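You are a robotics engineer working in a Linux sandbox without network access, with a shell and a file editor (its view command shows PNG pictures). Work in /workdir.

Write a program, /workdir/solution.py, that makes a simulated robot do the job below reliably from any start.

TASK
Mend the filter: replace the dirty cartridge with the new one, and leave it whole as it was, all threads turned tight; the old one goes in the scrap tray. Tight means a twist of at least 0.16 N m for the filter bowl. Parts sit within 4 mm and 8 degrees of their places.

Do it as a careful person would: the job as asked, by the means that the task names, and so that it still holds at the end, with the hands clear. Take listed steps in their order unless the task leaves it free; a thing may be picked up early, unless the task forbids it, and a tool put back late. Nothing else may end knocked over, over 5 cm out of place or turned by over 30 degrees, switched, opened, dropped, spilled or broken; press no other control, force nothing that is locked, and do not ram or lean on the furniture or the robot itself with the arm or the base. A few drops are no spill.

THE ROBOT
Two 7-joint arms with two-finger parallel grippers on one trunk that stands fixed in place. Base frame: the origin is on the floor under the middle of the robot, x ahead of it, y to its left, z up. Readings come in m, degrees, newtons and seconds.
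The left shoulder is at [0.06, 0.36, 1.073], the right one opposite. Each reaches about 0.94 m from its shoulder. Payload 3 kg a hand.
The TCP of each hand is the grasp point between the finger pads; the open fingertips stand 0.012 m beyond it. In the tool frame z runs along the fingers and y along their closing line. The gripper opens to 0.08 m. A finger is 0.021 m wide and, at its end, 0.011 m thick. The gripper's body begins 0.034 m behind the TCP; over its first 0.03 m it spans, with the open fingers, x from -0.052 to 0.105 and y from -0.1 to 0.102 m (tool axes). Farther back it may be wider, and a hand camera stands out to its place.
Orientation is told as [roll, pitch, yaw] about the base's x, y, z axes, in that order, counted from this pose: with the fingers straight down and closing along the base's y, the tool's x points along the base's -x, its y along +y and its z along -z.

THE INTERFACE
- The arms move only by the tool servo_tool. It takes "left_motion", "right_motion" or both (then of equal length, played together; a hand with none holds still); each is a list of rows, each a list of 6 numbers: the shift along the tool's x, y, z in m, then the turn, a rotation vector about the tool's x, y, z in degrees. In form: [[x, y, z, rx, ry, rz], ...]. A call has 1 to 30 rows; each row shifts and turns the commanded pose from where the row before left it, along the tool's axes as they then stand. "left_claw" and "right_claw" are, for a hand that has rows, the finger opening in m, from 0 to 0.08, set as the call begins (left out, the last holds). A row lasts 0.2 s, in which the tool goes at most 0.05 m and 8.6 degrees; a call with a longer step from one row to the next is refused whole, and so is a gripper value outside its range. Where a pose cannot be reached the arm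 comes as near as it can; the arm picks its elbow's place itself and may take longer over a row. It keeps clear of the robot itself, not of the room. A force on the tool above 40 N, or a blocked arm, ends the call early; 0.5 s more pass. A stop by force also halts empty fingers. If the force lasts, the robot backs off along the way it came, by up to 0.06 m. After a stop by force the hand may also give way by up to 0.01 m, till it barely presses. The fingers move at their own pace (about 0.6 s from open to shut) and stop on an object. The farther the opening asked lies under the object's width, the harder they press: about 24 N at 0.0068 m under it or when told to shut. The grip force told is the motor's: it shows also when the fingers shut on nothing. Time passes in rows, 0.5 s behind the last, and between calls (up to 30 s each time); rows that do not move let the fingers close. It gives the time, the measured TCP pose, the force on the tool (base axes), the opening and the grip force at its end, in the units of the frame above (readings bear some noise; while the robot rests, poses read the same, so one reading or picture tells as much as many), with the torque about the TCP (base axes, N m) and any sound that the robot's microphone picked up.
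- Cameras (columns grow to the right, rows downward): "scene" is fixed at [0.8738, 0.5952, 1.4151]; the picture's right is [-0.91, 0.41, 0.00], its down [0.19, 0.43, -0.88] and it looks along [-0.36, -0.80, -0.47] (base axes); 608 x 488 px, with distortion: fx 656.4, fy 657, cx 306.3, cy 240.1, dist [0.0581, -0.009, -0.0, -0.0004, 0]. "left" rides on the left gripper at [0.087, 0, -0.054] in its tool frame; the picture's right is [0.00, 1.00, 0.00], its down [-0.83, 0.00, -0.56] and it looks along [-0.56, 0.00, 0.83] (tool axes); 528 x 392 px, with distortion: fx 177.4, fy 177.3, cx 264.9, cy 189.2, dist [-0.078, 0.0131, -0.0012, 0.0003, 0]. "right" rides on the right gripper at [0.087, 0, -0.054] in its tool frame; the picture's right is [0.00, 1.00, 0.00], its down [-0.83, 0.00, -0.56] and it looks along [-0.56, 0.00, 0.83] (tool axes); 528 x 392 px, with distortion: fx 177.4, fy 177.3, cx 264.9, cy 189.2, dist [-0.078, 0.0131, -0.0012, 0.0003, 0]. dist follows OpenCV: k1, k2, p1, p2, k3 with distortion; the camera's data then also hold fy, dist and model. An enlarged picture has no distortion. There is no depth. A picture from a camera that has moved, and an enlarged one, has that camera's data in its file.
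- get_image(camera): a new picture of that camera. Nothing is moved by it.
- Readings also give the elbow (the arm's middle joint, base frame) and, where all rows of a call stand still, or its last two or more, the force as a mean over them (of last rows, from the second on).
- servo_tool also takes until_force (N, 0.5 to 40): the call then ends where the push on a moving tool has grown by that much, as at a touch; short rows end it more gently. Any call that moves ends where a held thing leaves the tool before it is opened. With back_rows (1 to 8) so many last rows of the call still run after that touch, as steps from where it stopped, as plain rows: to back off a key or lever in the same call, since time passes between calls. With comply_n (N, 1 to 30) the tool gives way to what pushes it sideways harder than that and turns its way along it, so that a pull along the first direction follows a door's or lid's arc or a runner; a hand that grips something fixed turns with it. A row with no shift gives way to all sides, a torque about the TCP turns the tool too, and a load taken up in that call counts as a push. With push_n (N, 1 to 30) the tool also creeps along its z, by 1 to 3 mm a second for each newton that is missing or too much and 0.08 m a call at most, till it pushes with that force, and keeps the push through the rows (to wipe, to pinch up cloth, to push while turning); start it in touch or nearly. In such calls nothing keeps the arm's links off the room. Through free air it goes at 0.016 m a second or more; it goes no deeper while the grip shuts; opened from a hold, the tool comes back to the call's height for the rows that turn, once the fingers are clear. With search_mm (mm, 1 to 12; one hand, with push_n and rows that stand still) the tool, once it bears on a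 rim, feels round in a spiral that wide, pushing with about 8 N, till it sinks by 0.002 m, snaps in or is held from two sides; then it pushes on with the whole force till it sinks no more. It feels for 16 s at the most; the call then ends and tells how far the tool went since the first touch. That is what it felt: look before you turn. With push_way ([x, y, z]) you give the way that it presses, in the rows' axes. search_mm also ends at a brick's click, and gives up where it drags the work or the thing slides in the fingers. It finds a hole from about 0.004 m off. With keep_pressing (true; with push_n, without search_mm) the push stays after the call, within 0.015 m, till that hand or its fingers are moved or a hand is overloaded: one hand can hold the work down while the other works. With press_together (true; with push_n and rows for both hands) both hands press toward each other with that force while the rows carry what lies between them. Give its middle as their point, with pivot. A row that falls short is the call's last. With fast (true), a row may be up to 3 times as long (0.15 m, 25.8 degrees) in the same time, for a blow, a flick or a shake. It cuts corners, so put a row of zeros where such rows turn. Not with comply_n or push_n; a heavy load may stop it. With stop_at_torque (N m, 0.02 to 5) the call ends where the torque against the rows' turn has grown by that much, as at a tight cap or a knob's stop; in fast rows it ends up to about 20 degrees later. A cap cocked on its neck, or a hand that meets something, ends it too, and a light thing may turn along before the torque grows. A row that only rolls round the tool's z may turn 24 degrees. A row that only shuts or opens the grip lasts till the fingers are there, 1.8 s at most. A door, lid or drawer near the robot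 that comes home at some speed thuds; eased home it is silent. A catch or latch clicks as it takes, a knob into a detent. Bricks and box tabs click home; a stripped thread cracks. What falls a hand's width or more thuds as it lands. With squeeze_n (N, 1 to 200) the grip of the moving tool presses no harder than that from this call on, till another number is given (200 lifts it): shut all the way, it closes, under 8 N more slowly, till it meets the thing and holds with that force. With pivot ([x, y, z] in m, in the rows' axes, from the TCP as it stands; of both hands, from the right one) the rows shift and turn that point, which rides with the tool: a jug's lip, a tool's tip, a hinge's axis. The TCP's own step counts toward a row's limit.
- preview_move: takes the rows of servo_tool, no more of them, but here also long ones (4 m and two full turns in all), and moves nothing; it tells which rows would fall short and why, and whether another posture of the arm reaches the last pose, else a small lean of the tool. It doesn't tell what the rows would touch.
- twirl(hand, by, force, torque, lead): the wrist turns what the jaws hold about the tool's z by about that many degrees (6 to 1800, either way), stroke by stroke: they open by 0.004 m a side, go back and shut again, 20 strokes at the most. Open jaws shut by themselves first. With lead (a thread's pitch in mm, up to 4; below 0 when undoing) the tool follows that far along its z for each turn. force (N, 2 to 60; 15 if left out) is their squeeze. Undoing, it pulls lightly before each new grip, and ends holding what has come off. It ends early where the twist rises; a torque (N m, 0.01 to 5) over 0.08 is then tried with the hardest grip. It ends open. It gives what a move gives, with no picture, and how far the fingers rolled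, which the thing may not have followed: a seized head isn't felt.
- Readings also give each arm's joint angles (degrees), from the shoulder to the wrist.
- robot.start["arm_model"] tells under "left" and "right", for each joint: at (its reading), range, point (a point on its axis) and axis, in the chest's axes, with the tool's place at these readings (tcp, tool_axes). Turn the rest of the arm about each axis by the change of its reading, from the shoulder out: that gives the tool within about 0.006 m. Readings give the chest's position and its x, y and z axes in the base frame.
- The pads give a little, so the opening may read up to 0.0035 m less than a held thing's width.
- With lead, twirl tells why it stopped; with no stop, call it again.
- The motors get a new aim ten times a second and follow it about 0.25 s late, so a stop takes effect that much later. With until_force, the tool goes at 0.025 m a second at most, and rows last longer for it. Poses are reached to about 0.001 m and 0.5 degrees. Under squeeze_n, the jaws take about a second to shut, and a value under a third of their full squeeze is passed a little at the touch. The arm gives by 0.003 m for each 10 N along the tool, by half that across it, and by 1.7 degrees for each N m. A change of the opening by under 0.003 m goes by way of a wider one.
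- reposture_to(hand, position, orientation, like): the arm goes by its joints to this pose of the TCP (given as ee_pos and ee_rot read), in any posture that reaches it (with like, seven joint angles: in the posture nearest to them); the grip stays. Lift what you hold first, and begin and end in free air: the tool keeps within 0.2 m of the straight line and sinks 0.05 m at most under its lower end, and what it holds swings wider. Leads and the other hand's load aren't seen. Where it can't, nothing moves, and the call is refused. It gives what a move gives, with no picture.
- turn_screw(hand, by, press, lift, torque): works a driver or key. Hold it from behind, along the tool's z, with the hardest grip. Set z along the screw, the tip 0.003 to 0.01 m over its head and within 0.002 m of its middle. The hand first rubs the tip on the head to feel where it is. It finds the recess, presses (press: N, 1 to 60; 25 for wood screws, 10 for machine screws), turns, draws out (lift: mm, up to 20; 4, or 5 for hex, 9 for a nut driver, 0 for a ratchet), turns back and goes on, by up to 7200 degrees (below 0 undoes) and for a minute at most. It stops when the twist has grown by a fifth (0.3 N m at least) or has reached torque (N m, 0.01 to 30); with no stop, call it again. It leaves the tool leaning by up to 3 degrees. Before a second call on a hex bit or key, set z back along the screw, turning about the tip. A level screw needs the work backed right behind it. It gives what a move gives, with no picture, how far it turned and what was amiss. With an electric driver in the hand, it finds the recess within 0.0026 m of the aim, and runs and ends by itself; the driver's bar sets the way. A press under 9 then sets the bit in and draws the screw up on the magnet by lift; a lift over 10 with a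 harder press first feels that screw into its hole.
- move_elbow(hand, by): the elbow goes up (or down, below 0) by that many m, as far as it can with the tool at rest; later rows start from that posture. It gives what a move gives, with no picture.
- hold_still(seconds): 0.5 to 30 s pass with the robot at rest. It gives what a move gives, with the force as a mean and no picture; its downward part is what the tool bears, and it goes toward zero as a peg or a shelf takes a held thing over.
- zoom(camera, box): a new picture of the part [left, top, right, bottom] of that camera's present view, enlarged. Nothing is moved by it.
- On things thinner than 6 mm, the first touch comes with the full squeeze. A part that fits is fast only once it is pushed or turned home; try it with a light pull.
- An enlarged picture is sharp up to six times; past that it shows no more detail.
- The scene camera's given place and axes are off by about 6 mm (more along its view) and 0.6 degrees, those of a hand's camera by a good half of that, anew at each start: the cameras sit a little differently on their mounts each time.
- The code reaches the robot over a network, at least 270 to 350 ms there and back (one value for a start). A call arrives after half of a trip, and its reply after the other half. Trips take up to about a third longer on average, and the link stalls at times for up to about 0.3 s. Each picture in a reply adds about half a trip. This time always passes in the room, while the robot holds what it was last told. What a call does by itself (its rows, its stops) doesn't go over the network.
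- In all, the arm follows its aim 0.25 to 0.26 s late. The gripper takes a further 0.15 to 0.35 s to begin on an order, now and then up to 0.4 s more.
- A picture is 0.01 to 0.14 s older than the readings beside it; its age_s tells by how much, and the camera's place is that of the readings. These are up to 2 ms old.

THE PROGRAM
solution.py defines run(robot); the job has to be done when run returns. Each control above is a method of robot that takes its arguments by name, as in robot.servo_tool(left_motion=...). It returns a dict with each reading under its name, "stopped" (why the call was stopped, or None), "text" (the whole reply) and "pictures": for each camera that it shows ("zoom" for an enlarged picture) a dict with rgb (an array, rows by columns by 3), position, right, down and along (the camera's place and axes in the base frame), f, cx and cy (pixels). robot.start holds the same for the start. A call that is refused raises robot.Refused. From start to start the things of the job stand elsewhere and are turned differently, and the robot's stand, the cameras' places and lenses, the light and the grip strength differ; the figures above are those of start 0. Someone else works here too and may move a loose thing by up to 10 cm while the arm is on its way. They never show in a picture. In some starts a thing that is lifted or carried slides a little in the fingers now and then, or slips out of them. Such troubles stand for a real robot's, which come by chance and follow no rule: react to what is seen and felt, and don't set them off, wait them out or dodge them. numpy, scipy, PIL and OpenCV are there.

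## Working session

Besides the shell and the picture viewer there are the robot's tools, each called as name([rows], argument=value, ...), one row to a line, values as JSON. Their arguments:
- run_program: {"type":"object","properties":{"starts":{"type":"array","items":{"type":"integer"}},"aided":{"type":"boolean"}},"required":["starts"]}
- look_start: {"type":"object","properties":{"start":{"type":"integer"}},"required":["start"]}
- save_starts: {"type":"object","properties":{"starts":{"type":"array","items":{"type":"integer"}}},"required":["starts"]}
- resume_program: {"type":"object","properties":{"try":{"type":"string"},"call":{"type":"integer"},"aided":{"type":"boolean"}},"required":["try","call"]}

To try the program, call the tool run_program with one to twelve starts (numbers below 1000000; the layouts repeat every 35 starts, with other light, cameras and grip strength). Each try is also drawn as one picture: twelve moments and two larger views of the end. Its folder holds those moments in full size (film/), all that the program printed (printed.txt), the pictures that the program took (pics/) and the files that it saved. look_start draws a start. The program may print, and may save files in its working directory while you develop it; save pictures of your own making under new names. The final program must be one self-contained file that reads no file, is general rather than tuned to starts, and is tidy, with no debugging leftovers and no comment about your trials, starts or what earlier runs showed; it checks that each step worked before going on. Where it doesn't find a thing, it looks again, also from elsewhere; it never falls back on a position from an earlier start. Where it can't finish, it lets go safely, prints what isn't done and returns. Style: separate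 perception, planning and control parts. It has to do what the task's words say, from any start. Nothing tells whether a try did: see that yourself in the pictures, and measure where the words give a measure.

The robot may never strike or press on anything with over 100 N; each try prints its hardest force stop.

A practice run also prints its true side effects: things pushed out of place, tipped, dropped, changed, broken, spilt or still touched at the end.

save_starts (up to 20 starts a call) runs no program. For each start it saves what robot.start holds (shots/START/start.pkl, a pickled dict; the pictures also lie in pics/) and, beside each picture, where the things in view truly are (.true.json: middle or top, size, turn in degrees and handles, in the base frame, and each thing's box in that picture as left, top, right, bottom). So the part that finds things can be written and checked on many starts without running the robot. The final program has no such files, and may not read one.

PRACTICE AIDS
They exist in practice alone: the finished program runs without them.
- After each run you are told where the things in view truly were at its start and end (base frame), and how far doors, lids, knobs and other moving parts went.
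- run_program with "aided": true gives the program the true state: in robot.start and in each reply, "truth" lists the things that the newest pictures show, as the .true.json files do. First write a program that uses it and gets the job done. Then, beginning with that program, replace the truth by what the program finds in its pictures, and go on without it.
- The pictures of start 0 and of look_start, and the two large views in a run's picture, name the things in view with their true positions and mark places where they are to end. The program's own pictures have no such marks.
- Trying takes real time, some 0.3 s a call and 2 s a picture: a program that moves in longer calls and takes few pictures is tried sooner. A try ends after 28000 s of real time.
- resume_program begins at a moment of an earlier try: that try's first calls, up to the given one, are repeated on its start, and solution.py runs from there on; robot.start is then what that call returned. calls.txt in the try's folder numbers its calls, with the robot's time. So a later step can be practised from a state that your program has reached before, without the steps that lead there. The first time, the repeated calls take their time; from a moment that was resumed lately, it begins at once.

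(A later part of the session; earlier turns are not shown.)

```bash
cd /workdir && cat src/a_head.py src/c_plan.py
```

```text
"""Replace the filter's dirty cartridge with the new one.

The file has four parts: perception (pictures to poses), planning (poses to hand poses),
control (hand poses to robot calls) and the job, which strings them together and checks each step.
Lengths are in metres, angles in degrees, and places are in the robot's base frame.
"""
from collections import namedtuple
from dataclasses import dataclass, replace
from functools import cached_property
from heapq import heappop, heappush
from itertools import islice, product

import cv2
import numpy as np
from scipy import ndimage
from scipy.spatial import cKDTree
from scipy.spatial.transform import Rotation

UP = np.array([0.0, 0.0, 1.0])
CORNERS = np.array(list(product((-1, 1), repeat=3)))


def dot(a, b):
    return np.sum(a * b, axis=-1)


def length(v):
    return np.linalg.norm(v, axis=-1)


def unit(v):
    return v / np.maximum(length(v), 1e-9)[..., None]


def apart(a, b):
    """Distance between places as seen from above."""
    return length((np.asarray(a) - b)[..., :2])


def at_height(place, z):
    return np.array([place[0], place[1], z])


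def heading(degrees):
    """Level unit vectors at the given angles from the base's x."""
    angle = np.radians(degrees)
    return np.stack([np.cos(angle), np.sin(angle), np.zeros_like(angle)], axis=-1)


def bearing(v):
    return np.degrees(np.arctan2(v[1], v[0]))


def wrap(degrees):
    return (degrees + 180) % 360 - 180


def turn(vector):
    """The matrix of a rotation vector."""
    return Rotation.from_rotvec(vector, degrees=True).as_matrix()


def swing(a, b):
    """The rotation vector of the shortest turn from one direction to another; from down to up, about x."""
    normal = np.cross(a, b) + [1e-8, 0, 0]
    return unit(normal) * np.degrees(np.arctan2(length(normal), a @ b))


def lattice(middle, reach, step):
    """Evenly spaced points in a box about a middle, indexed by x, y and z."""
    ticks = [np.arange(-round(half / step), round(half / step) + 1) * step for half in reach]
    return middle + np.stack(np.meshgrid(*ticks, indexing="ij"), axis=-1)


class Setback(Exception):
    """A step didn't work out. The job looks again and goes on from what it sees."""


class Failure(Exception):
    """The job can't go on."""


# ======================================================================================
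# Planning
# ======================================================================================

TOOL_DOWN = np.diag([-1.0, 1.0, -1.0])
SHOULDERS = {"left": np.array([0.06, 0.36, 1.073]), "right": np.array([0.06, -0.36, 1.073])}
WRIST_BACK, WRIST_ASIDE = 0.207, 0.088   # from the TCP to the wrist: along the tool, and across it
ARM_SPAN = 0.705                         # from the shoulder to the wrist, a little short of straight
YAW_SPAN = 135                           # the roll that the last joint has to spare either way
MOST_LEAN = 50
GRASP_LEANS = (0, 6, -6, 14, -14, 22, -22, 32, -32, 42, -42)
WIDEST = 0.08                            # opening of the fingers
TRAVEL_HEIGHT = 0.135                    # of the TCP over the table, about
MARGIN = 0.020                           # kept under a carried part, which may slide in the fingers
ROCKING = 22                             # let go this far from resting, a part rocks into place

# The tilts at which a part may be let go, each with its handicap.
STANDING = {0: 0, ROCKING / 2: 2, ROCKING: 4}
LYING = {90 + sign * tilt: handicap for tilt, handicap in STANDING.items() for sign in (1, -1)}
RATHER_STANDING = {**STANDING, **{tilt: 30 + handicap for tilt, handicap in LYING.items()}, 180: 90}

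# A way to take a part or to put it down. Of its `sequels`, which are hand poses, one has to follow.
Option = namedtuple("Option", "handicap hand opening sequels", defaults=((),))
Spot = namedtuple("Spot", "place handicap", defaults=(0,))


@dataclass(frozen=True)
class HandPose:
    """A place of the TCP, the yaw of the upright hand, and a level rotation vector that then leans it."""
    position: np.ndarray
    yaw: float
    lean: np.ndarray

    @cached_property
    def axes(self):
        return turn(self.lean) @ turn(self.yaw * UP) @ TOOL_DOWN

    def at(self, z):
        return replace(self, position=at_height(self.position, z))

    def shifted(self, by):
        return replace(self, position=self.position + by)

    def backed(self, by):
        return self.shifted(-by * self.axes[:, 2])

    def to_tool(self, pose):
        return replace(pose, centre=(pose.centre - self.position) @ self.axes, axis=pose.axis @ self.axes)

    def to_base(self, pose):
        return replace(pose, centre=self.position + self.axes @ pose.centre, axis=self.axes @ pose.axis)


def upright(position, yaw):
    return HandPose(position, yaw, np.zeros(3))


def middle_yaw(side, position):
    """The yaw at which the last joint is in the middle of its range."""
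    return bearing(position - SHOULDERS[side]) + (45 if side == "right" else -45)


def hand_pose(side, position, axes):
    lean, middle = swing(-UP, axes[:, 2]), middle_yaw(side, position)
    return HandPose(position, middle + wrap(bearing(-turn(-lean) @ axes[:, 0]) - middle), lean)


def is_usable(side, hand):
    return abs(hand.yaw - middle_yaw(side, hand.position)) <= YAW_SPAN and length(hand.lean) <= MOST_LEAN


def rows_between(start, end, step, angle):
    """Rows for servo_tool that lead straight from one hand pose to another."""
    turning = abs(end.yaw - start.yaw) + length(end.lean - start.lean)
    count = int(np.ceil(max(length(end.position - start.position) / step, turning / angle, 1)))
    poses = [HandPose(start.position + share * (end.position - start.position),
                      start.yaw + share * (end.yaw - start.yaw), start.lean + share * (end.lean - start.lean))
             for share in np.linspace(0, 1, count + 1)]
    return [[*map(float, (after.position - before.position) @ before.axes),
             *map(float, Rotation.from_matrix(before.axes.T @ after.axes).as_rotvec(degrees=True))]
            for before, after in zip(poses, poses[1:])]


def rows_through(poses, step, angle):
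    return [row for start, end in zip(poses, poses[1:]) for row in rows_between(start, end, step, angle)]


def wrist_place(side, hand):
    along = hand.axes[:, 2]
    back = hand.position - WRIST_BACK * along
    return back + WRIST_ASIDE * unit(np.cross(along, np.cross(SHOULDERS[side] - back, along)))


def stretch(side, hand):
    """How much farther the wrist is from the shoulder than it should go; below 0 is in easy reach."""
    return length(wrist_place(side, hand) - SHOULDERS[side]) - ARM_SPAN


def outward(side, position):
    """The rotation vector, per degree, that points the fingers away from the shoulder."""
    return unit(np.cross(position - SHOULDERS[side], UP))


def leant_to_reach(side, position, yaw):
    """The hand at a place, with the least outward lean that gets it there."""
    hands = [HandPose(position, yaw, angle * outward(side, position)) for angle in range(0, 31, 3)]
    return next((hand for hand in hands if stretch(side, hand) <= 0), hands[-1])


def drawn_in(side, hand):
    """The hand, moved toward its shoulder until it is in easy reach."""
    return hand.shifted(max(stretch(side, hand) + 0.01, 0) * unit((SHOULDERS[side] - hand.position) * [1, 1, 0]))


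def choose_side(places):
    """The arm that has to stretch least to get to all of the places."""
    return min(SHOULDERS, key=lambda side: max(stretch(side, upright(place, 0)) for place in places))


def hand_boxes(opening):
    """Low and high corners, in tool axes, of the two fingertips, their roots, the body and its neck."""
    jaw = opening / 2
    return np.array([[[-0.0105, jaw, -0.008], [0.0105, jaw + 0.015, 0.012]],
                     [[-0.0105, -jaw - 0.015, -0.008], [0.0105, -jaw, 0.012]],
                     [[-0.012, jaw, -0.034], [0.012, jaw + 0.027, -0.008]],
                     [[-0.012, -jaw - 0.027, -0.034], [0.012, -jaw, -0.008]],
                     [[-0.052, -0.102, -0.10], [0.105, 0.102, -0.034]],
                     [[-0.065, -0.065, -0.27], [0.065, 0.065, -0.10]]])


def overhang(hand, opening, load=None):
    """How far below the TCP the hand reaches, with its load: a shape and its pose in tool axes."""
    boxes, rise = hand_boxes(opening), hand.axes[2]
    lowest = np.minimum(boxes[:, 0] * rise, boxes[:, 1] * rise).sum(axis=1).min()
    if load:
        part = hand.to_base(load[1])
        lowest = min(lowest, part.centre[2] - part.extent(load[0])[2] - hand.position[2])
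    return -lowest


def cylinder_points(pose, radius, size):
    ring = heading(np.arange(0, 360, 20))[:, :2] @ np.linalg.svd(pose.axis[None])[2][1:]
    disc = np.vstack([radius * ring, radius / 2 * ring[::2]])
    return (pose.centre + np.linspace(-size / 2, size / 2, 7)[:, None, None] * pose.axis + disc).reshape(-1, 3)


def filter_points(foot, hose_bearing):
    """Points on top of the filter's block, hoses, tabs, neck and peg."""
    tops = [lattice(height * UP, (along, across, 0), 0.006).reshape(-1, 3)
            for along, across, height in ((0.030, 0.030, 0.030), (0.066, 0.006, 0.023), (0.012, 0.048, 0.007))]
    return foot + np.vstack([np.vstack(tops) @ turn(hose_bearing * UP).T,
                             cylinder_points(Pose(0.034 * UP, UP), 0.022, 0.008)[-27:],
                             cylinder_points(Pose(PEG_HEIGHT / 2 * UP, UP), 0.007, PEG_HEIGHT)[::2]])


def tray_points(tray):
    along = np.linspace(-1, 1, 17)
    edges = [np.stack([along, np.full_like(along, end)], axis=1) for end in (-1, 1)]
    rim = np.vstack(edges + [edge[:, ::-1] for edge in edges]) * tray.half @ tray.axes
    return tray.centre + rim + (TRAY_HEIGHT - TRAY_FLOOR) * UP


def in_tray(tray, pose):
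    if not (tray and pose):
        return False
    offset = pose.centre - tray.centre
    return bool(np.all(abs(tray.axes @ offset) < tray.half - 0.01) and offset[2] < 0.035)


class Scene:
    """What an arm has to keep clear of: the table, the known things on it and the clutter about them."""

    def __init__(self, side, table, things, tray, failed):
        """`things` are shapes with their poses; `failed` are hand poses that didn't work out."""
        self.side, self.table, self.tray, self.failed = side, table, tray, failed
        solids = [cylinder_points(pose, shape.radius, shape.length) for shape, pose in things]
        solids += [filter_points(table.foot, table.hose_bearing())] + ([tray_points(tray)] if tray else [])
        self.solids = np.vstack(solids)
        clutter = table.clutter()
        self.clutter = clutter[(apart(clutter, table.foot) > 0.075) & ~self.over_tray(clutter)]

    def over_tray(self, places):
        if not self.tray:
            return np.zeros(len(places), bool)
        return np.all(abs((places - self.tray.centre) @ self.tray.axes.T) < self.tray.half + 0.015, axis=1)

    def ceiling(self):
        return self.solids[:, 2].max()

    def cost(self, hand, opening):
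        """How unwelcome a hand pose is, by what it comes close to; infinite where it can't be."""
        floor = self.table.foot[2]
        stretched = max(stretch(self.side, hand), stretch(self.side, hand.at(floor + TRAVEL_HEIGHT)), 0)
        if hand.position[2] - overhang(hand, opening) < floor + 0.002 or stretched > 0.012:
            return np.inf
        boxes = hand_boxes(opening)

        def gaps(points):
            local = ((points - hand.position) @ hand.axes)[:, None]
            return length(np.maximum(np.maximum(boxes[:, 0] - local, local - boxes[:, 1]), 0))

        distance = apart(self.clutter, hand.position)
        clutter = self.clutter[(distance > CARTRIDGE.radius + 0.008) & (distance < 0.25)]
        fingers = np.sum(gaps(clutter + 0.02 * UP)[:, :2] < 0.006)
        body = np.sum(gaps(clutter + 0.075 * UP)[:, 4:] < 0.005)
        solids = gaps(np.vstack([self.solids, self.solids - 0.012 * UP])).min(axis=1)
        low_wrist = max(floor + 0.15 - wrist_place(self.side, hand)[2], 0)
        failures = sum(apart(hand.position, other.position) < 0.02 and np.trace(hand.axes.T @ other.axes) > 2.7
                       for other in self.failed)
        return (30 * max(1 - solids.min() / 0.012, 0) ** 3 + 5 * np.sqrt(np.sum(solids == 0))
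                + 0.5 * fingers + 0.02 * body + 200 * low_wrist + 300 * stretched + 15 * failures)

    def ranked(self, options, yaw):
        """Yields the possible options, best first; among equals, those closest to a yaw."""
        queue = sorted((option.handicap + 0.1 * length(option.hand.lean) + 0.01 * abs(option.hand.yaw - yaw),
                        False, index) for index, option in enumerate(options))
        while queue:
            cost, complete, index = heappop(queue)
            option = options[index]
            if complete:
                yield option
            elif np.isfinite(more := self.cost(option.hand, option.opening)):
                later = min((min(self.cost(hand, option.opening), 25) for hand in option.sequels), default=0)
                heappush(queue, (cost + more + later, True, index))

    def free_spots(self, near, count=5):
        """Roomy spots not far from a place, away from the filter, the table's edge and the limit of reach."""
        room = self.table.room()
        cells, inland, room = (grid[room > 0.03] for grid in (self.table.cells, self.table.inland(), room))
        room = np.minimum(room, cKDTree(self.solids[:, :2]).query(cells[:, :2])[0])
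        distance = apart(cells, SHOULDERS[self.side])
        cost = (150 * np.maximum(0.075 - room, 0) + 150 * np.maximum(0.125 - apart(cells, self.table.foot), 0)
                + 240 * np.maximum(0.14 - inland, 0) + 90 * np.maximum(distance - 0.72, 0) + 30 * apart(cells, near))
        cost[(room < 0.035) | (distance > WRIST_ASIDE + ARM_SPAN - 0.01) | self.over_tray(cells)] = np.inf
        spots = []
        while len(spots) < count and np.isfinite(cost).any():
            spots.append(Spot(cells[cost.argmin()], cost.min()))
            cost[apart(cells, spots[-1].place) < 0.04] = np.inf
        return spots


def grip_on(shape, hand, pose):
    """A part's pose in tool axes. A cartridge's top is whichever end is nearer to the palm."""
    grip = hand.to_tool(pose)
    return replace(grip, axis=-grip.axis) if shape is CARTRIDGE and grip.axis[2] > 0 else grip


def width_in(shape, grip):
    """The part's size between the fingers."""
    return shape.length if abs(grip.axis[1]) > 0.7 else 2 * shape.radius


def opening_for(shape, grip):
    return width_in(shape, grip) + 0.018


def hand_for(shape, grip, spot, yaw, tilt=0.0):
    """The hand pose that rests a held part on a spot at a tilt."""
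    righting = swing(upright(spot, yaw).axes @ grip.axis, UP)
    hand = HandPose(np.zeros(3), yaw, righting - tilt * unit(righting))
    part = hand.to_base(grip)
    return hand.shifted(spot + part.extent(shape)[2] * UP - part.centre)


def can_put_down(shape, grip, tilt):
    """Whether the hand stays off the table when it rests a held part on it at a tilt."""
    hand = hand_for(shape, grip, np.zeros(3), 0, tilt)
    return length(hand.lean) <= MOST_LEAN - 4 and hand.position[2] > overhang(hand, opening_for(shape, grip)) + 0.004


def resting_axis(pose):
    """A part's axis, made truly upright or level where it is nearly so."""
    if abs(pose.axis[2]) > 0.975:
        return np.sign(pose.axis[2]) * UP
    return unit(pose.axis * [1, 1, 0]) if abs(pose.axis[2]) < 0.15 else pose.axis


def hand_along(side, position, closing, along):
    return hand_pose(side, position, np.column_stack([np.cross(closing, along), closing, along]))


def holds(shape, axis):
    """Yields closing lines on a part, each with how far toward its top and how far short of its axis
    the TCP may lie. Taken by its ends, the open bowl has to be held at its rim."""
    level = unit(np.cross(axis, UP + [1e-6, 0, 0]))
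    for angle in range(0, 360, 15):
        yield turn(angle * axis) @ level, (-0.012, -0.005, 0.005, 0.012), (0, 0.004, 0.008)
    for end in (1, -1):
        yield end * axis, (0,), (0.016, 0.020) if shape is BOWL else (0, 0.004, 0.008)


def grasps(side, shape, pose, to_stand):
    """Ways to take a part. With `to_stand`, those come first from which it can be put down a quarter
    turn nearer to upright."""
    pose = replace(pose, axis=resting_axis(pose))
    next_tilt = ROCKING + (90 if pose.tilt > 135 else 0)
    options = []
    for (closing, offsets, backs), lean in product(holds(shape, pose.axis), GRASP_LEANS):
        if abs(closing[2]) > 0.52:
            continue
        hand = hand_along(side, pose.centre, closing, turn(lean * closing) @ unit(closing[2] * closing - UP))
        if not is_usable(side, hand):
            continue
        central = grip_on(shape, hand, pose)
        for offset, back in product(offsets, backs):
            grip = replace(central, centre=back * UP - offset * central.axis)
            if grip.extent(shape)[2] - grip.centre[2] > 0.031:
                continue
            handicap = 400 * abs(offset - 0.005) + 600 * (back - backs[0]) + 4 * abs(grip.axis[1])
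            if to_stand and pose.tilt > ROCKING and not can_put_down(shape, grip, next_tilt):
                handicap += 20
            options.append(Option(handicap, hand.shifted(-hand.axes @ grip.centre), opening_for(shape, grip)))
    return options


def righting_grasps(side, shape, place, axis):
    """The plainest ways to take a part that lies on a place so that it can then be stood up."""
    level = unit(axis * [1, 1, 0])
    hands = [hand_along(side, place + (shape.radius + 0.005) * UP + 0.008 * top, way * np.cross(top, UP),
                        unit(-UP - 0.6 * top))
             for top in ((level, -level) if shape is CARTRIDGE else (level,)) for way in (1, -1)]
    return [hand for hand in hands if is_usable(side, hand)]


def placements(side, shape, grip, spots, first_yaw, tilts, to_stand):
    """Ways to put a held part down. With `to_stand`, a part left lying needs room to be taken again."""
    options = []
    for spot, yaw, tilt in product(spots, first_yaw + np.arange(-270, 271, 15), tilts):
        if abs(yaw - middle_yaw(side, spot.place)) <= YAW_SPAN:
            hand = hand_for(shape, grip, spot.place, yaw, tilt)
            if length(hand.lean) <= MOST_LEAN:
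                again = to_stand and tilt in LYING
                sequels = righting_grasps(side, shape, spot.place, hand.axes @ grip.axis) if again else ()
                options.append(Option(tilts[tilt] + spot.handicap, hand, opening_for(shape, grip), sequels))
    return options
```

```bash
cd /workdir && cat src/d_ctl.py && sed -n 1,270p src/e_job.py
```

```text
# ======================================================================================
# Control
# ======================================================================================

STILL = [[0.0] * 6]
MOST_ROWS = 30


class Arm:
    """One arm with its gripper. Moves start from the measured pose."""

    def __init__(self, robot, side):
        self.robot, self.side = robot, side
        self.least_opening = None   # below this, the fingers have lost what they held
        self.read(robot.start)

    def read(self, reply):
        self.position = np.array(reply[self.side + "_ee_pos"], float)
        self.axes = Rotation.from_euler("xyz", reply[self.side + "_ee_rot"], degrees=True).as_matrix() @ TOOL_DOWN
        self.opening = reply[self.side + "_opening"]
        self.twist = reply[self.side + "_ft_torque"][2]
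        self.pose = hand_pose(self.side, self.position, self.axes)

    def play(self, rows, opening=None, **options):
        """Runs rows, and tells whether a stop that was asked for cut them short."""
        for first in range(0, len(rows), MOST_ROWS):
            call = {self.side + "_motion": rows[first:first + MOST_ROWS], **options}
            if opening is not None:
                call[self.side + "_claw"] = opening
            reply = self.robot.servo_tool(**call)
            self.read(reply)
            if self.least_opening and self.opening < self.least_opening:
                self.least_opening = None
                raise Setback("the part slipped out of the fingers")
            if reply["stopped"]:
                if "asked" not in reply["stopped"]:
                    raise Setback(reply["stopped"])
                return True
        return False

    def can_follow(self, waypoints):
        rows = rows_through([self.pose, *waypoints], 0.5, 45)
        try:
            return "fall short" not in self.robot.preview_move(**{self.side + "_motion": rows})["text"]
        except self.robot.Refused:
            return False

    def move(self, target, opening=None):
        step = 0.02 if self.least_opening else 0.035
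        self.play(rows_between(self.pose, target, step, 8), opening)
        if length(self.position - target.position) > 0.015:
            raise Setback("the arm fell short of its aim")

    def settle(self, target):
        """Moves to a pose and trims what the joints' friction leaves over."""
        self.move(target)
        for _ in range(3):
            miss = target.position - self.position
            if length(miss[:2]) < 0.0006 and abs(miss[2]) < 0.0015:
                return
            self.move(self.pose.shifted(0.7 * miss))

    def feel(self, waypoints, force, step=0.003):
        """Moves gently through poses, and tells whether a touch stopped it."""
        return self.play(rows_through([self.pose, *waypoints], step, 8), until_force=force)

    def feel_down(self, depth, force, step=0.003):
        return self.feel([self.pose.shifted(-depth * UP)], force, step)

    def pull_free(self):
        """Pulls lightly at the held part and tells whether it follows; if not, eases off again."""
        start = self.pose
        if not self.feel([start.shifted(0.008 * UP)], 6, 0.002) and self.position[2] > start.position[2] + 0.004:
            return True
        self.move(start)
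        return False

    def open(self, opening):
        self.least_opening = None
        self.play(STILL, opening)

    def close_on(self, width):
        self.play(STILL, 0.0)
        if abs(self.opening + 0.002 - width) > 0.005:
            raise Setback("the fingers didn't close on the part")
        self.least_opening = width / 2

    def screw(self, degrees, pitch, **options):
        """Rolls the hand clockwise, as seen from behind it, along a thread."""
        count = int(np.ceil(abs(degrees) / 8))
        return self.play([[0, 0, pitch * degrees / 360 / count, 0, 0, degrees / count]] * count, **options)

    def steady_twist(self):
        """The torque about the vertical, as the mean of a few readings."""
        readings = []
        for _ in range(4):
            self.read(self.robot.hold_still(seconds=0.5))
            readings.append(self.twist)
        return np.mean(readings)


# ======================================================================================
# The job
# ======================================================================================

PITCH = 0.002        # of the bowl's thread
THREAD = 720         # from where it takes hold to tight
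STROKE = 185         # one turn of the wrist
MOST_STROKES = 8
TIGHT_TWIST = 0.24   # N m; half as much again as the task asks
MOST_STEPS = 30
MOST_SETBACKS = 12
APPROACH = 0.035     # the last part of the way to a grasp, which goes along the fingers


@dataclass(eq=False)
class Part:
    name: str
    shape: Shape
    pose: Pose = None   # where it was last seen; None if it can't be found


class Job:
    def __init__(self, robot):
        self.robot = robot
        self.arms = {side: Arm(robot, side) for side in SHOULDERS}
        self.bowl = Part("bowl", BOWL)
        self.old = Part("dirty cartridge", CARTRIDGE)
        self.new = Part("new cartridge", CARTRIDGE)
        self.arm = self.camera = self.table = self.tray = self.seat = None
        self.held = self.grip = None
        self.thread = "tight"   # or "loose", or "jammed"
        self.screwed = 0        # how far the bowl has been turned on since it was last undone
        self.failed = []        # grasps and placements that ended in a setback

    # ---- what is known

    @property
    def parts(self):
        return self.bowl, self.old, self.new

    @property
    def foot(self):
        return self.seat.centre - SEAT_HEIGHT * UP

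    def scene(self, without=None):
        things = [(part.shape, part.pose) for part in self.parts if part.pose and part not in (without, self.held)]
        return Scene(self.arm.side, self.table, things, self.tray, self.failed)

    def is_seated(self, part, rise=0.0035):
        """Whether a part is on the filter's axis and at most so much above its place."""
        return bool(part.pose and apart(part.pose.centre, self.seat.centre) < 0.004 and part.pose.tilt < 8
                    and -0.004 < part.pose.centre[2] - self.seat.centre[2] < rise)

    def bowl_is_on(self):
        return self.is_seated(self.bowl, rise=0.012)

    def is_scrapped(self):
        return in_tray(self.tray, self.old.pose)

    def left_to_do(self):
        if self.seat is None or self.table is None:
            return ["finding the filter, and all that follows"]
        done = {"dirty cartridge into the scrap tray": self.is_scrapped(),
                "new cartridge into the filter": self.is_seated(self.new),
                "bowl on and tight": self.is_seated(self.bowl) and self.thread == "tight"}
        return [name for name, is_done in done.items() if not is_done]

    # ---- looking

    def park(self, arm):
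        shoulder = SHOULDERS[arm.side]
        arm.move(upright(shoulder + [0.34, np.sign(shoulder[1]) * 0.09, 0.13], 0))

    def first_looks(self):
        """Yields cameras that may see the work: the fixed one, then each hand's from several places."""
        fixed = Camera(self.robot, "scene")
        yield fixed
        for arm in self.arms.values():
            self.park(arm)
        yield fixed
        for side, arm in self.arms.items():
            camera, shoulder = Camera(self.robot, side, arm), SHOULDERS[side]
            for ahead, inward in ((0.55, 0.33), (0.42, 0.33), (0.5, 0.1)):
                arm.move(upright(shoulder + [ahead, -np.sign(shoulder[1]) * inward, 0.08], 0))
                yield camera
            self.park(arm)

    def find_filter(self):
        """Finds the closed filter roughly, and the new cartridge if it shows."""
        middle = sum(SHOULDERS.values()) / 2 + [0.6, 0, 0]
        stances = [(UP, lattice(middle - drop * UP, (0.42, 0.5, 0), 0.003)) for drop in np.arange(0.05, 0.36, 0.05)]
        for camera in self.first_looks():
            for guess in camera.guesses(CLOSED_FILTER, [stances]):
                seen = camera.confirm(CLOSED_FILTER, guess, 0.006)
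                if seen and seen.tilt < 10:
                    self.camera = camera
                    self.old.pose = self.bowl.pose = self.seat = replace(seen, axis=UP)
                    self.new.pose = self.search(self.new)
                    return
        raise Failure("the filter is nowhere to be seen")

    def choose_arm(self):
        places = [self.foot + 0.2 * UP] + ([self.new.pose.centre] if self.new.pose else [])
        self.arm = self.arms[choose_side(places)]
        for arm in self.arms.values():
            if arm is not self.arm:
                self.park(arm)
        self.camera = Camera(self.robot, self.arm.side, self.arm)

    def calibrate(self):
        """Looks at the filter from several sides, for its exact place and the hand camera's error."""
        side, sightings = self.arm.side, []
        middle, reach = middle_yaw(side, self.seat.centre), 0.022
        expected = self.seat
        self.arm.move(upright(self.foot + 0.2 * UP, self.arm.pose.yaw))
        for yaw, lean in ((100, 10), (45, 28), (0, 0), (-45, 28), (-90, 0), (-60, 14), (20, 14), (75, 0)):
            hand = HandPose(expected.centre, middle + yaw, lean * outward(side, expected.centre))
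            self.arm.move(hand.backed(0.075 if sightings else 0.095))
            seen = self.camera.confirm(CLOSED_FILTER, expected, reach)
            if seen:
                sightings.append((self.arm.axes, seen.centre))
                shift, centre, miss = camera_shift(sightings)
                expected, reach = Pose(centre, UP), 0.014
                if len(sightings) >= 5 and miss < 0.0015:
                    self.camera.shift = shift
                    self.old.pose = self.bowl.pose = self.seat = expected
                    self.table = TableMap(self.foot)
                    return
                if len(sightings) >= 5:
                    del sightings[np.argmax([length(place + axes @ shift - centre) for axes, place in sightings])]
        raise Failure("the hand's camera doesn't see the filter plainly")

    def overviews(self):
        """Takes the hand to one high viewpoint after another, and maps the table from each."""
        side = self.arm.side
        ahead = middle_yaw(side, self.foot)
        for back, aside, yaw in ((0.10, 0, 0), (0.02, 0, ahead), (0.02, 0, ahead + np.sign(ahead) * 100),
                                 (0.02, 0, ahead - np.sign(ahead) * 100), (0.2, 0.1, 0), (0.2, -0.1, 0)):
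            self.travel(leant_to_reach(side, self.foot + [-back, aside, 0.21], yaw), WIDEST)
            view = self.camera.whole()
            self.table.add(view, self.camera.clear_rows())
            yield view

    def confirm(self, part, expected, reach):
        """The part's pose if it is within reach of the expected one, else None."""
        offset = expected.centre - self.seat.centre
        filled = part is self.bowl and length(offset[:2]) < 0.015 and offset[2] < 0.04
        return self.camera.confirm(FILLED_BOWL if filled else part.shape, expected, reach)

    def may_rest(self, part, pose):
        """Whether a pose is on the table or not far above it, and not that of another part."""
        bottom = pose.centre[2] - pose.extent(part.shape)[2] - self.foot[2]
        return -0.012 < bottom < 0.09 and not any(
            other is not part and other.shape is part.shape and is_plain(other.pose)
            and length(pose.centre - other.pose.centre) < 0.025 for other in self.parts)

    def search(self, part):
        """Looks for a part anywhere in view, standing or fallen."""
        best = None
        for guess in self.camera.guesses(part.shape, resting_stances(part.shape, self.foot)):
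            pose = self.may_rest(part, guess) and self.confirm(part, guess, 0.006)
            if not (pose and self.may_rest(part, pose)):
                continue
            if part is self.bowl:
                other_way = mirrored(BOWL, pose)
                best = best_of(best, pose, self.may_rest(part, other_way) and self.confirm(part, other_way, 0.004))
            elif pleats_are_brown(self.camera.latest, pose) is (part is self.old):
                best = best_of(best, pose)
            if is_plain(best):
                break
        return best if best and best.support >= FAIR_SUPPORT else None

    def review(self, parts, least_views=1):
        """Looks from on high until the tray and these parts are plainly seen, or no viewpoint is left."""
        expected, tray = {part: part.pose for part in parts}, None
        for part in parts:
            part.pose = None
        for views, view in enumerate(self.overviews(), 1):
            if not (tray and tray.whole):
                tray = find_tray(view, self.foot) or tray
            for part in parts:
                if expected[part] and not is_plain(part.pose):
                    part.pose = best_of(part.pose, self.confirm(part, expected[part], 0.014))
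            for part in parts:
                if not is_plain(part.pose):
                    part.pose = best_of(part.pose, self.search(part))
            if views >= least_views and tray and all(is_plain(part.pose) for part in parts):
                break
        self.tray = tray

    def check_grip(self):
        """Measures how the held part sits in the fingers, in which it may have slid down."""
        expected = self.arm.pose.to_base(self.grip)
        if expected.tilt < 30:
            slid = replace(expected, centre=expected.centre - 0.010 * UP)
            seen = self.confirm(self.held, slid, (0.006, 0.006, 0.016))
            if seen:
                self.grip = grip_on(self.held.shape, self.arm.pose, seen)

    # ---- moving and handling

    def clear_height(self, *hands):
        """The TCP's height at which the hand and its load pass over everything in these postures."""
        load = self.held and (self.held.shape, self.grip)
        return self.scene().ceiling() + MARGIN + max(overhang(hand, WIDEST, load) for hand in hands)

    def rise(self, target=None):
        """Goes straight up until the way to a target is clear, allowing for a load that has slid."""
        for _ in range(3):
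            here = self.arm.pose
            height = self.clear_height(here, target or here)
            if here.position[2] > height - 0.004:
                return
            top = here.at(height)
            self.arm.move(top if self.arm.can_follow([top]) else drawn_in(self.arm.side, top))
            if self.held:
                self.check_grip()

    def travel(self, target, opening=None):
        """Takes the hand over a pose, or to it if it is high enough."""
        self.rise(target)
        self.arm.move(target.at(max(target.position[2], self.clear_height(self.arm.pose, target))), opening)

    def choose(self, options, without=None):
        """The best option that the arm can travel to."""
        here = self.arm.pose
        for option in islice(self.scene(without).ranked(options, here.yaw), 20):
            height = self.clear_height(here, option.hand)
            if self.arm.can_follow([here.at(height), option.hand.at(height), option.hand]):
                return option
        raise Setback("no pose of the hand fits there")

    def hover(self, part, to_stand):
        """Brings the open hand over a part, following it if it has moved, and gives the pose to take it in."""
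        for _ in range(4):
            expected = part.pose
            grasp = self.choose(grasps(self.arm.side, part.shape, expected, to_stand), without=part)
            self.travel(grasp.hand.backed(APPROACH), grasp.opening)
            part.pose = self.confirm(part, expected, 0.016)
            if not part.pose:
                raise Setback(f"the {part.name} is no longer where it was")
            moved = part.pose.centre - expected.centre
            if abs(resting_axis(part.pose) @ resting_axis(expected)) > 0.995 and length(moved) < 0.006:
                return grasp.hand.shifted(moved)
        raise Setback(f"the {part.name} doesn't keep still")

    def lower_to(self, hand):
        """Lowers the open hand from over a grasp to it, last along the fingers."""
        before = hand.backed(APPROACH)
        self.arm.settle(before.at(self.arm.position[2]))
        if self.arm.feel([before, hand], force=6, step=0.005):
            raise Setback("the hand met something on its way down")

    def close_on(self, part):
        self.arm.close_on(width_in(part.shape, self.arm.pose.to_tool(part.pose)))
        grip = grip_on(part.shape, self.arm.pose, part.pose)
        self.held, self.grip = part, replace(grip, centre=grip.centre * [1, 0, 1])

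    def let_go(self):
        part, self.held = self.held, None
        part.pose = self.arm.pose.to_base(self.grip)
        self.arm.open(opening_for(part.shape, self.grip))

    def pick(self, part, to_stand=True):
        """Goes down to a part, looks that it is between the fingers, and lifts it."""
        hand = self.hover(part, to_stand)
        self.failed.append(hand)
        self.lower_to(hand)
        seen = self.confirm(part, part.pose, 0.008)
        if is_plain(seen) and apart(seen.centre, part.pose.centre) > 0.002:
```

```bash
cd /workdir && sed -n 271,530p src/e_job.py; cat t_plan.py dbg.py drop.py cfg.py
```

```text
            hand, part.pose = hand.shifted((seen.centre - part.pose.centre) * [1, 1, 0]), seen
        self.arm.settle(hand)
        self.close_on(part)
        if not self.arm.pull_free():
            raise Setback(f"the {part.name} is stuck")
        self.failed.pop()
        self.rise()

    def go_over(self, spots, tilts, to_stand=False):
        """Carries the held part over the best of some spots, and gives the pose that rests it there."""
        options = placements(self.arm.side, self.held.shape, self.grip, spots, self.arm.pose.yaw, tilts, to_stand)
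        hand = self.choose(options).hand
        self.travel(hand)
        return hand

    def set_down(self, hand):
        """Lowers the held part from over a placement until it rests, lets go, and looks how it stays."""
        part = self.held
        self.failed.append(hand)
        self.arm.move(hand.shifted(0.03 * UP))
        if not self.arm.feel_down(0.042, force=4):
            raise Setback(f"nothing bore the {part.name}")
        self.failed.pop()
        self.let_go()
        self.rise()
        self.expect(part, part.pose)

    def expect(self, part, pose):
        """Looks whether a part has come to rest as meant, and where it is if not."""
        seen = self.confirm(part, pose, 0.012)
        part.pose = seen or pose
        if not seen or abs(seen.axis @ pose.axis) < 0.99:
            self.review([part])

    def put_aside(self):
        """Puts the held part on a free spot of the table, as upright as the grip allows."""
        self.set_down(self.go_over(self.scene().free_spots(self.arm.position), RATHER_STANDING, to_stand=True))

    def align(self, hand, bottom):
        """Holds the part upright over the filter's axis with its lower end at a height."""
        part, spot = self.held, at_height(self.foot, bottom)
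        for _ in range(5):
            self.check_grip()
            pose = self.arm.pose.to_base(self.grip)
            lower_end = pose.centre - part.shape.length / 2 * pose.axis
            if apart(lower_end, spot) < 0.001 and abs(lower_end[2] - bottom) < 0.004 and pose.tilt < 2:
                return
            self.arm.settle(hand_for(part.shape, self.grip, spot, hand.yaw))
        if apart(lower_end, spot) > 0.003:
            raise Setback(f"the {part.name} won't line up with the filter")

    def lower_onto_filter(self, force):
        """Lowers the held part until it rests, and tells how far above its place that is."""
        over = self.arm.pose.to_base(self.grip).centre[2] - self.seat.centre[2]
        if not self.arm.feel_down(over + 0.006, force, step=0.002):
            raise Setback(f"the {self.held.name} didn't come to rest on the filter")
        self.check_grip()
        return self.arm.pose.to_base(self.grip).centre[2] - self.seat.centre[2]

    def grip_bowl(self, yaw):
        """Takes hold of the bowl where it sits on the neck, ready for a stroke."""
        self.bowl.pose = Pose(at_height(self.foot, self.bowl.pose.centre[2]), UP)
        hand = upright(self.bowl.pose.centre + 0.005 * UP, yaw)
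        if length(self.arm.position - hand.position) > 0.005:
            self.travel(hand, WIDEST)
            self.lower_to(hand)
        self.arm.settle(hand)
        self.close_on(self.bowl)

    # ---- the steps

    def take_off_bowl(self):
        start = middle_yaw(self.arm.side, self.foot) - STROKE / 2
        for _ in range(MOST_STROKES):
            self.grip_bowl(start)
            self.thread, self.screwed = "loose", 0
            if self.arm.screw(-STROKE, PITCH, stop_at_torque=0.8):
                self.rock_loose()
            if self.arm.pull_free():
                self.rise()
                self.put_aside()
                return
            self.let_go()
        raise Failure("the bowl doesn't come off")

    def rock_loose(self):
        """Frees a bowl that binds at the start of its thread, by turning it in a little and back."""
        self.arm.screw(20, PITCH, stop_at_torque=0.15)
        if self.arm.screw(-45, PITCH, stop_at_torque=0.8):
            raise Failure("the bowl is seized")

    def move_aside(self, part):
        """Takes a part that has fallen or is in the way to a free spot, and turns it toward upright."""
        self.pick(part)
        self.put_aside()

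    def scrap_old(self):
        self.pick(self.old, to_stand=False)
        for _ in range(3):
            hand = self.go_over([Spot(self.tray.centre)], {**STANDING, **LYING})
            expected, self.tray = self.tray, find_tray(self.camera.whole(), self.foot)
            if not self.tray:
                break
            if apart(self.tray.centre, expected.centre) < 0.015:
                self.set_down(hand)
                return
        raise Setback("the tray is no longer where it was")

    def seat_new(self):
        self.pick(self.new)
        hand = self.go_over([Spot(self.seat.centre - CARTRIDGE.length / 2 * UP)], {0: 0})
        for _ in range(3):
            self.align(hand, self.foot[2] + PEG_HEIGHT + 0.008)
            if self.lower_onto_filter(force=7) < 0.010:
                self.let_go()
                self.rise()
                self.expect(self.new, self.seat)
                return
            self.arm.move(self.arm.pose.shifted(0.015 * UP))
        raise Setback("the new cartridge doesn't go over the peg")

    def put_on_bowl(self):
        self.pick(self.bowl)
        hand = self.go_over([Spot(self.seat.centre - BOWL.length / 2 * UP)], {0: 0})
        self.align(hand, self.seat.centre[2] + CARTRIDGE.length / 2 + 0.008)
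        for _ in range(3):
            self.align(hand, self.foot[2] + PEG_HEIGHT - 0.004)
            if self.lower_onto_filter(force=5) < 0.0065 or not self.arm.pull_free():
                self.let_go()
                self.rise()
                self.expect(self.bowl, self.bowl.pose)
                self.expect(self.new, self.seat)
                return
        raise Setback("the bowl doesn't go over the neck")

    def tighten_bowl(self):
        start = middle_yaw(self.arm.side, self.foot) + STROKE / 2
        for _ in range(MOST_STROKES):
            self.grip_bowl(start)
            snug = self.arm.screw(STROKE, PITCH, stop_at_torque=0.15)
            self.screwed += start - self.arm.pose.yaw
            cocked = snug and self.screwed < THREAD - STROKE
            tight = snug and not cocked and self.draw_up()
            self.let_go()
            if tight or cocked:
                break
        self.thread = "tight" if tight else "jammed"
        self.rise()
        self.expect(self.bowl, self.seat)

    def draw_up(self):
        """Turns the snug bowl on in small steps, and tells whether it got tight."""
        for _ in range(12):
            self.arm.screw(2.5, PITCH)
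            if self.arm.steady_twist() >= TIGHT_TWIST:
                return True
        return False

    # ---- the order of the steps

    def next_step(self):
        """The step that is due by what has been seen, or None if none is."""
        for part in (self.bowl, self.new):
            if not part.pose:
                raise Failure(f"the {part.name} can't be found")
        if self.old.pose and not self.tray:
            raise Failure("the scrap tray can't be found")
        if self.bowl_is_on():
            if not self.is_seated(self.new) or self.thread == "jammed":
                return self.take_off_bowl
        elif (self.bowl.pose.tilt > ROCKING or apart(self.bowl.pose.centre, self.foot) < 0.05
              or in_tray(self.tray, self.bowl.pose)):
            return lambda: self.move_aside(self.bowl)
        if self.old.pose and not self.is_scrapped():
            return self.scrap_old
        if not self.is_seated(self.new):
            return self.seat_new if self.new.pose.tilt <= ROCKING else lambda: self.move_aside(self.new)
        if not self.bowl_is_on():
            return self.put_on_bowl
        return None if self.thread == "tight" else self.tighten_bowl

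    def make_safe(self):
        """Puts down what the hand holds, and takes the hand up out of the way."""
        if self.held and not self.arm.least_opening:
            self.held.pose, self.held = self.arm.pose.to_base(self.grip), None
        if self.held and not self.arm.pull_free():
            self.let_go()
        if self.held:
            self.rise()
            self.put_aside()
        elif self.arm.opening > 0.005:
            self.arm.open(min(self.arm.opening + 0.006, WIDEST))
        self.rise()

    def work(self):
        self.find_filter()
        self.choose_arm()
        self.calibrate()
        self.review([self.new], least_views=3)
        reviewed, setbacks = False, 0
        for _ in range(MOST_STEPS):
            try:
                step = self.next_step()
                if step:
                    reviewed = False
                    step()
                    continue
                if reviewed:
                    return
                self.review(self.parts)
                reviewed = True
            except Setback as setback:
                print(f"Setback: {setback}.")
                setbacks += 1
                if setbacks > MOST_SETBACKS:
                    break
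                self.recover()
        raise Failure("too many setbacks")

    def recover(self):
        for _ in range(3):
            try:
                self.make_safe()
                self.review(self.parts)
                return
            except Setback as setback:
                print(f"Setback: {setback}.")
        raise Failure("the hand can't get clear")

    def give_up(self):
        """Leaves what the hand holds on a free spot, or failing that on whatever is under it."""
        try:
            self.make_safe()
        except Setback:
            if self.held and self.arm.least_opening:
                self.arm.feel_down(self.arm.position[2] - self.foot[2], force=4)
                self.let_go()
            self.make_safe()


def run(robot):
    job = Job(robot)
    try:
        job.work()
    except (Setback, Failure, robot.Refused) as trouble:
        print(f"Stopped: {trouble}.")
        if job.table:
            try:
                job.give_up()
            except (Setback, robot.Refused) as further:
                print(f"Stopped: {further}.")
    undone = job.left_to_do()
    print("Not done: " + "; ".join(undone) + "." if undone else "The filter is mended.")
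import pickle,glob,cv2,numpy as np,time,re
from sol import *
from itertools import islice
def table(d):
    t=TableMap.__new__(TableMap);t.__dict__=pickle.load(open('runs/'+d+'/table.pkl','rb'));return t
def show(o):return f'{o.handicap:.1f} {(o.hand.position*1000).round()} yaw {o.hand.yaw:.0f} lean {o.hand.lean[:2].round()} op {o.opening:.3f}'
def best(sc,opts,yaw,n=3):
    t0=time.time();r=list(islice(sc.ranked(opts,yaw),n))
    for o in r:print('   ',show(o),'cost',round(sc.cost(o.hand,o.opening),1),[round(sc.cost(h,o.opening),1) for h in o.sequels])
    print('    t',round(time.time()-t0,1));return r
V=lambda *a:np.array(a)/1000
print('23');t=table('021_start23');sc=Scene('left',t,[(CARTRIDGE,Pose(V(690,-15,910),UP))],None,[])
p=Pose(V(751,-43,876),heading(np.array(71.)));o=best(sc,grasps('left',BOWL,p,True),0)[0]
sp=sc.free_spots(o.hand.position);print([(s.place[:2].round(2),round(s.handicap,1)) for s in sp])
best(sc,placements('left',BOWL,grip_on(BOWL,o.hand,p),sp,o.hand.yaw,RATHER_STANDING,True),o.hand.yaw)
print('25');t=table('021_start25');sc=Scene('left',t,[(CARTRIDGE,Pose(V(602,147,872),UP))],None,[])
p=Pose(V(595,107,876),heading(np.array(1.)));o=best(sc,grasps('left',BOWL,p,True),0)[0]
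print('19');t=table('021_start19');sc=Scene('left',t,[(BOWL,Pose(V(636,106,880),UP))],None,[])
p=Pose(V(742,129,865),heading(np.array(1.)));o=best(sc,grasps('left',CARTRIDGE,p,True),-178)[0]
sp=sc.free_spots(o.hand.position);print([(s.place[:2].round(2),round(s.handicap,1)) for s in sp])
o2=best(sc,placements('left',CARTRIDGE,grip_on(CARTRIDGE,o.hand,p),sp,o.hand.yaw,RATHER_STANDING,True),o.hand.yaw)[0]
p=o2.hand.to_base(grip_on(CARTRIDGE,o.hand,p));best(sc,grasps('left',CARTRIDGE,p,True),o2.hand.yaw)
for d,side,new in (('021_start27','right',V(540,-2,872)),('021_start13','right',V(578,-105,872)),('021_start21','left',V(659,105,872))):
    print(d);t=table(d);sc=Scene(side,t,[(CARTRIDGE,Pose(new,UP))],None,[]);sp=sc.free_spots(t.foot);print([((s.place-t.foot)[:2].round(2),round(s.handicap,1)) for s in sp])
    best(sc,placements(side,BOWL,Pose(0.005*UP,-UP),sp,middle_yaw(side,t.foot)+92,RATHER_STANDING,True),middle_yaw(side,t.foot)+92,1)


# ---------------- debugging wrapper
import builtins, time, functools, pickle
_LOG=open('log.txt','w');_T={};_CLK=[0,0];_DATA=[]
def _log(*a): builtins.print(f'[{_CLK[1]} {_CLK[0]:.0f}]',*a,file=_LOG,flush=True)
def print(*a): _log('PRINT',*a); builtins.print(*a)
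def _f(x):
    if isinstance(x,Pose): return f'P({(x.centre*1000).round(1)} tilt {x.tilt:.1f} hd {bearing(x.axis):.0f} s {x.support:.2f})'
    if isinstance(x,HandPose): return f'H({(x.position*1000).round(1)} yaw {x.yaw:.0f} lean {x.lean[:2].round(1)})'
    if isinstance(x,Shape): return 'CART' if x is CARTRIDGE else 'BOWL' if x is BOWL else 'FULL' if x is FILLED_BOWL else 'FILT'
    if isinstance(x,Option): return f'O({x.handicap:.1f} {_f(x.hand)} {x.opening:.3f})'
    if isinstance(x,Spot): return f'S({x.place[:2].round(3)} {x.handicap:.1f})'
    if isinstance(x,Part): return x.name
    if isinstance(x,Tray): return f'Tray({x.centre.round(3)} {x.half.round(3)} {x.whole})'
    if isinstance(x,np.ndarray): return str(x.round(4)) if x.size<10 else 'arr'
    if isinstance(x,(list,tuple)): return '['+(','.join(_f(y) for y in x) if len(x)<6 else f'..{len(x)}')+']'
    if isinstance(x,(float,np.floating)): return f'{x:.4f}'
    if isinstance(x,(int,str,bool,np.bool_)) or x is None: return str(x)
    return type(x).__name__
def _tr():
    return ' '.join(f"{n[:6]}{np.round(np.array(_T[n]['centre'])*1000).astype(int)}t{_T[n]['tilt']}y{_T[n]['yaw']:.0f}" for n in ('filter bowl','dirty cartridge','cartridge') if n in _T)
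def _wrap(owner,name,pre=False,truth=False):
    fn=getattr(owner,name) if owner else globals()[name]
    @functools.wraps(fn)
    def w(*a,**k):
        args=' '.join(_f(x) for x in (a[1:] if owner else a))
        if pre:_log('>>',name,args,_tr() if truth else '')
        r=fn(*a,**k)
        if not pre:_log('  ',name,args,'->',_f(r),_tr() if truth else '', (_f(a[0].pose)+f' op {a[0].opening}') if owner is Arm else '')
        return r
    if owner:setattr(owner,name,w)
    else:globals()[name]=w
for _n in 'move_aside take_off_bowl scrap_old seat_new put_on_bowl tighten_bowl review make_safe calibrate put_aside'.split(): _wrap(Job,_n,True,True)
for _n in 'choose lower_onto_filter search'.split(): _wrap(Job,_n)
for _n in 'settle feel pull_free close_on screw steady_twist'.split(): _wrap(Arm,_n)
_wrap(None,'match_near',truth=True)
for _n in 'find_tray pleats_are_brown'.split(): _wrap(None,_n)
_cs=camera_shift
def camera_shift(s):
    r=_cs(s);_log('   camera_shift',_f(r));return r
_wrap(Scene,'free_spots')
class _Spy:
    def __init__(s,r): s._r=r;s.start=r.start;s.Refused=r.Refused;s._note(r.start)
    def _note(s,r):
        _CLK[0]=r.get('clock',_CLK[0])
        for t in r.get('truth',[]):
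            if 'centre' in t:_T[t['name']]=t
    def __getattr__(s,n):
        def f(**k):
            r=getattr(s._r,n)(**k);_CLK[1]+=1;s._note(r)
            e=[l for l in r['text'].split('\n') if l and not l.startswith(('left_','right_','chest','clock')) and 'allow' not in l and 'as much as was asked' not in l and 'has an f' not in l and 'every row is in' not in l]
            if e and n not in('zoom','get_image'):_log('     TEXT',n,str(e)[:260])
            return r
        return f
_mn=match_near
def match_near(view,shape,expected,reach):
    r=_mn(view,shape,expected,reach)
    _DATA.append(dict(call=_CLK[1],pic=view._pic,eye=view.eye,shape=_f(shape),expected=(expected.centre,expected.axis),reach=reach,result=r and (r.centre,r.axis,r.support),truth={k:dict(v) for k,v in _T.items()}))
    return r
_vi=View.__init__
def _vinit(s,picture,eye): _vi(s,picture,eye);s._pic=picture
View.__init__=_vinit
_cv=Camera._view
def _cview(s,reply,key):
    v=_cv(s,reply,key);d=length(v.eye-s._carrier()[1]@s.shift-v._pic['position'])
    if d>0.0035:_log('     CREEP',round(d*1000,1))
    return v
Camera._view=_cview
_run=run;_JOB=[]
_ji=Job.__init__
def _jinit(s,r): _ji(s,r);_JOB.append(s)
Job.__init__=_jinit
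def run(robot):
    try: _run(_Spy(robot))
    finally:
        _log('END',_tr());pickle.dump(_DATA,open('fits.pkl','wb'))
        if _JOB and _JOB[0].table:
            t=_JOB[0].table;_log('hose',t.hose_bearing());pickle.dump(t.__dict__,open('table.pkl','wb'));cv2.imwrite('tablemap.png',cv2.resize((t.bare*150+t.seen*80).astype(np.uint8)[::-1,::-1],None,fx=3,fy=3,interpolation=0))

# ---------------- practice harness: drop the carried part on purpose
class _Drop:
    def __init__(s,job):
        st=job.robot.start;s.rng=np.random.default_rng([int(abs(st['left_ee_pos'][0])*1e4),int(abs(st['right_ee_pos'][1])*1e4),int(st['pictures']['scene']['rgb'][:9,:9].sum()),SALT])
        s.lift=int(s.rng.choice(LIFTS));s.n=0;s.done=False
_ji2=Job.__init__
def _ji3(s,r): _ji2(s,r);s._d=_Drop(s)
Job.__init__=_ji3
_tv=Job.travel
def _travel(s,target,opening=None):
    d=s._d
    if s.held and not d.done and s.held is [s.bowl,s.old,s.new,s.bowl][d.lift] and (d.lift!=3 or s.is_seated(s.new)):
        d.done=True;s.rise(target);h=s.arm.pose;u=d.rng.choice([0,1,d.rng.random(),d.rng.random()])
        pos=h.position+u*(at_height(target.position,h.position[2])-h.position)
        lean=d.rng.uniform(4,MAXLEAN)*unit(outward(s.arm.side,pos)*d.rng.uniform(-0.3,1)+heading(np.array(d.rng.uniform(0,360)))*0.8)
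        hand=HandPose(pos+0.01*UP,h.yaw,lean)
        if not s.arm.can_follow([hand]): hand=leant_to_reach(s.arm.side,pos,h.yaw)
        s.arm.move(hand);_log('DROP',s.held.name,_f(hand),u)
        s.arm.least_opening=None;s.arm.play(STILL*4,0.08);s.arm.play(STILL,0.0)
        raise Setback('dropped on purpose')
    return _tv(s,target,opening)
Job.travel=_travel

SALT=2;LIFTS=[0,0,1,2,2,3,3];MAXLEAN=35
```

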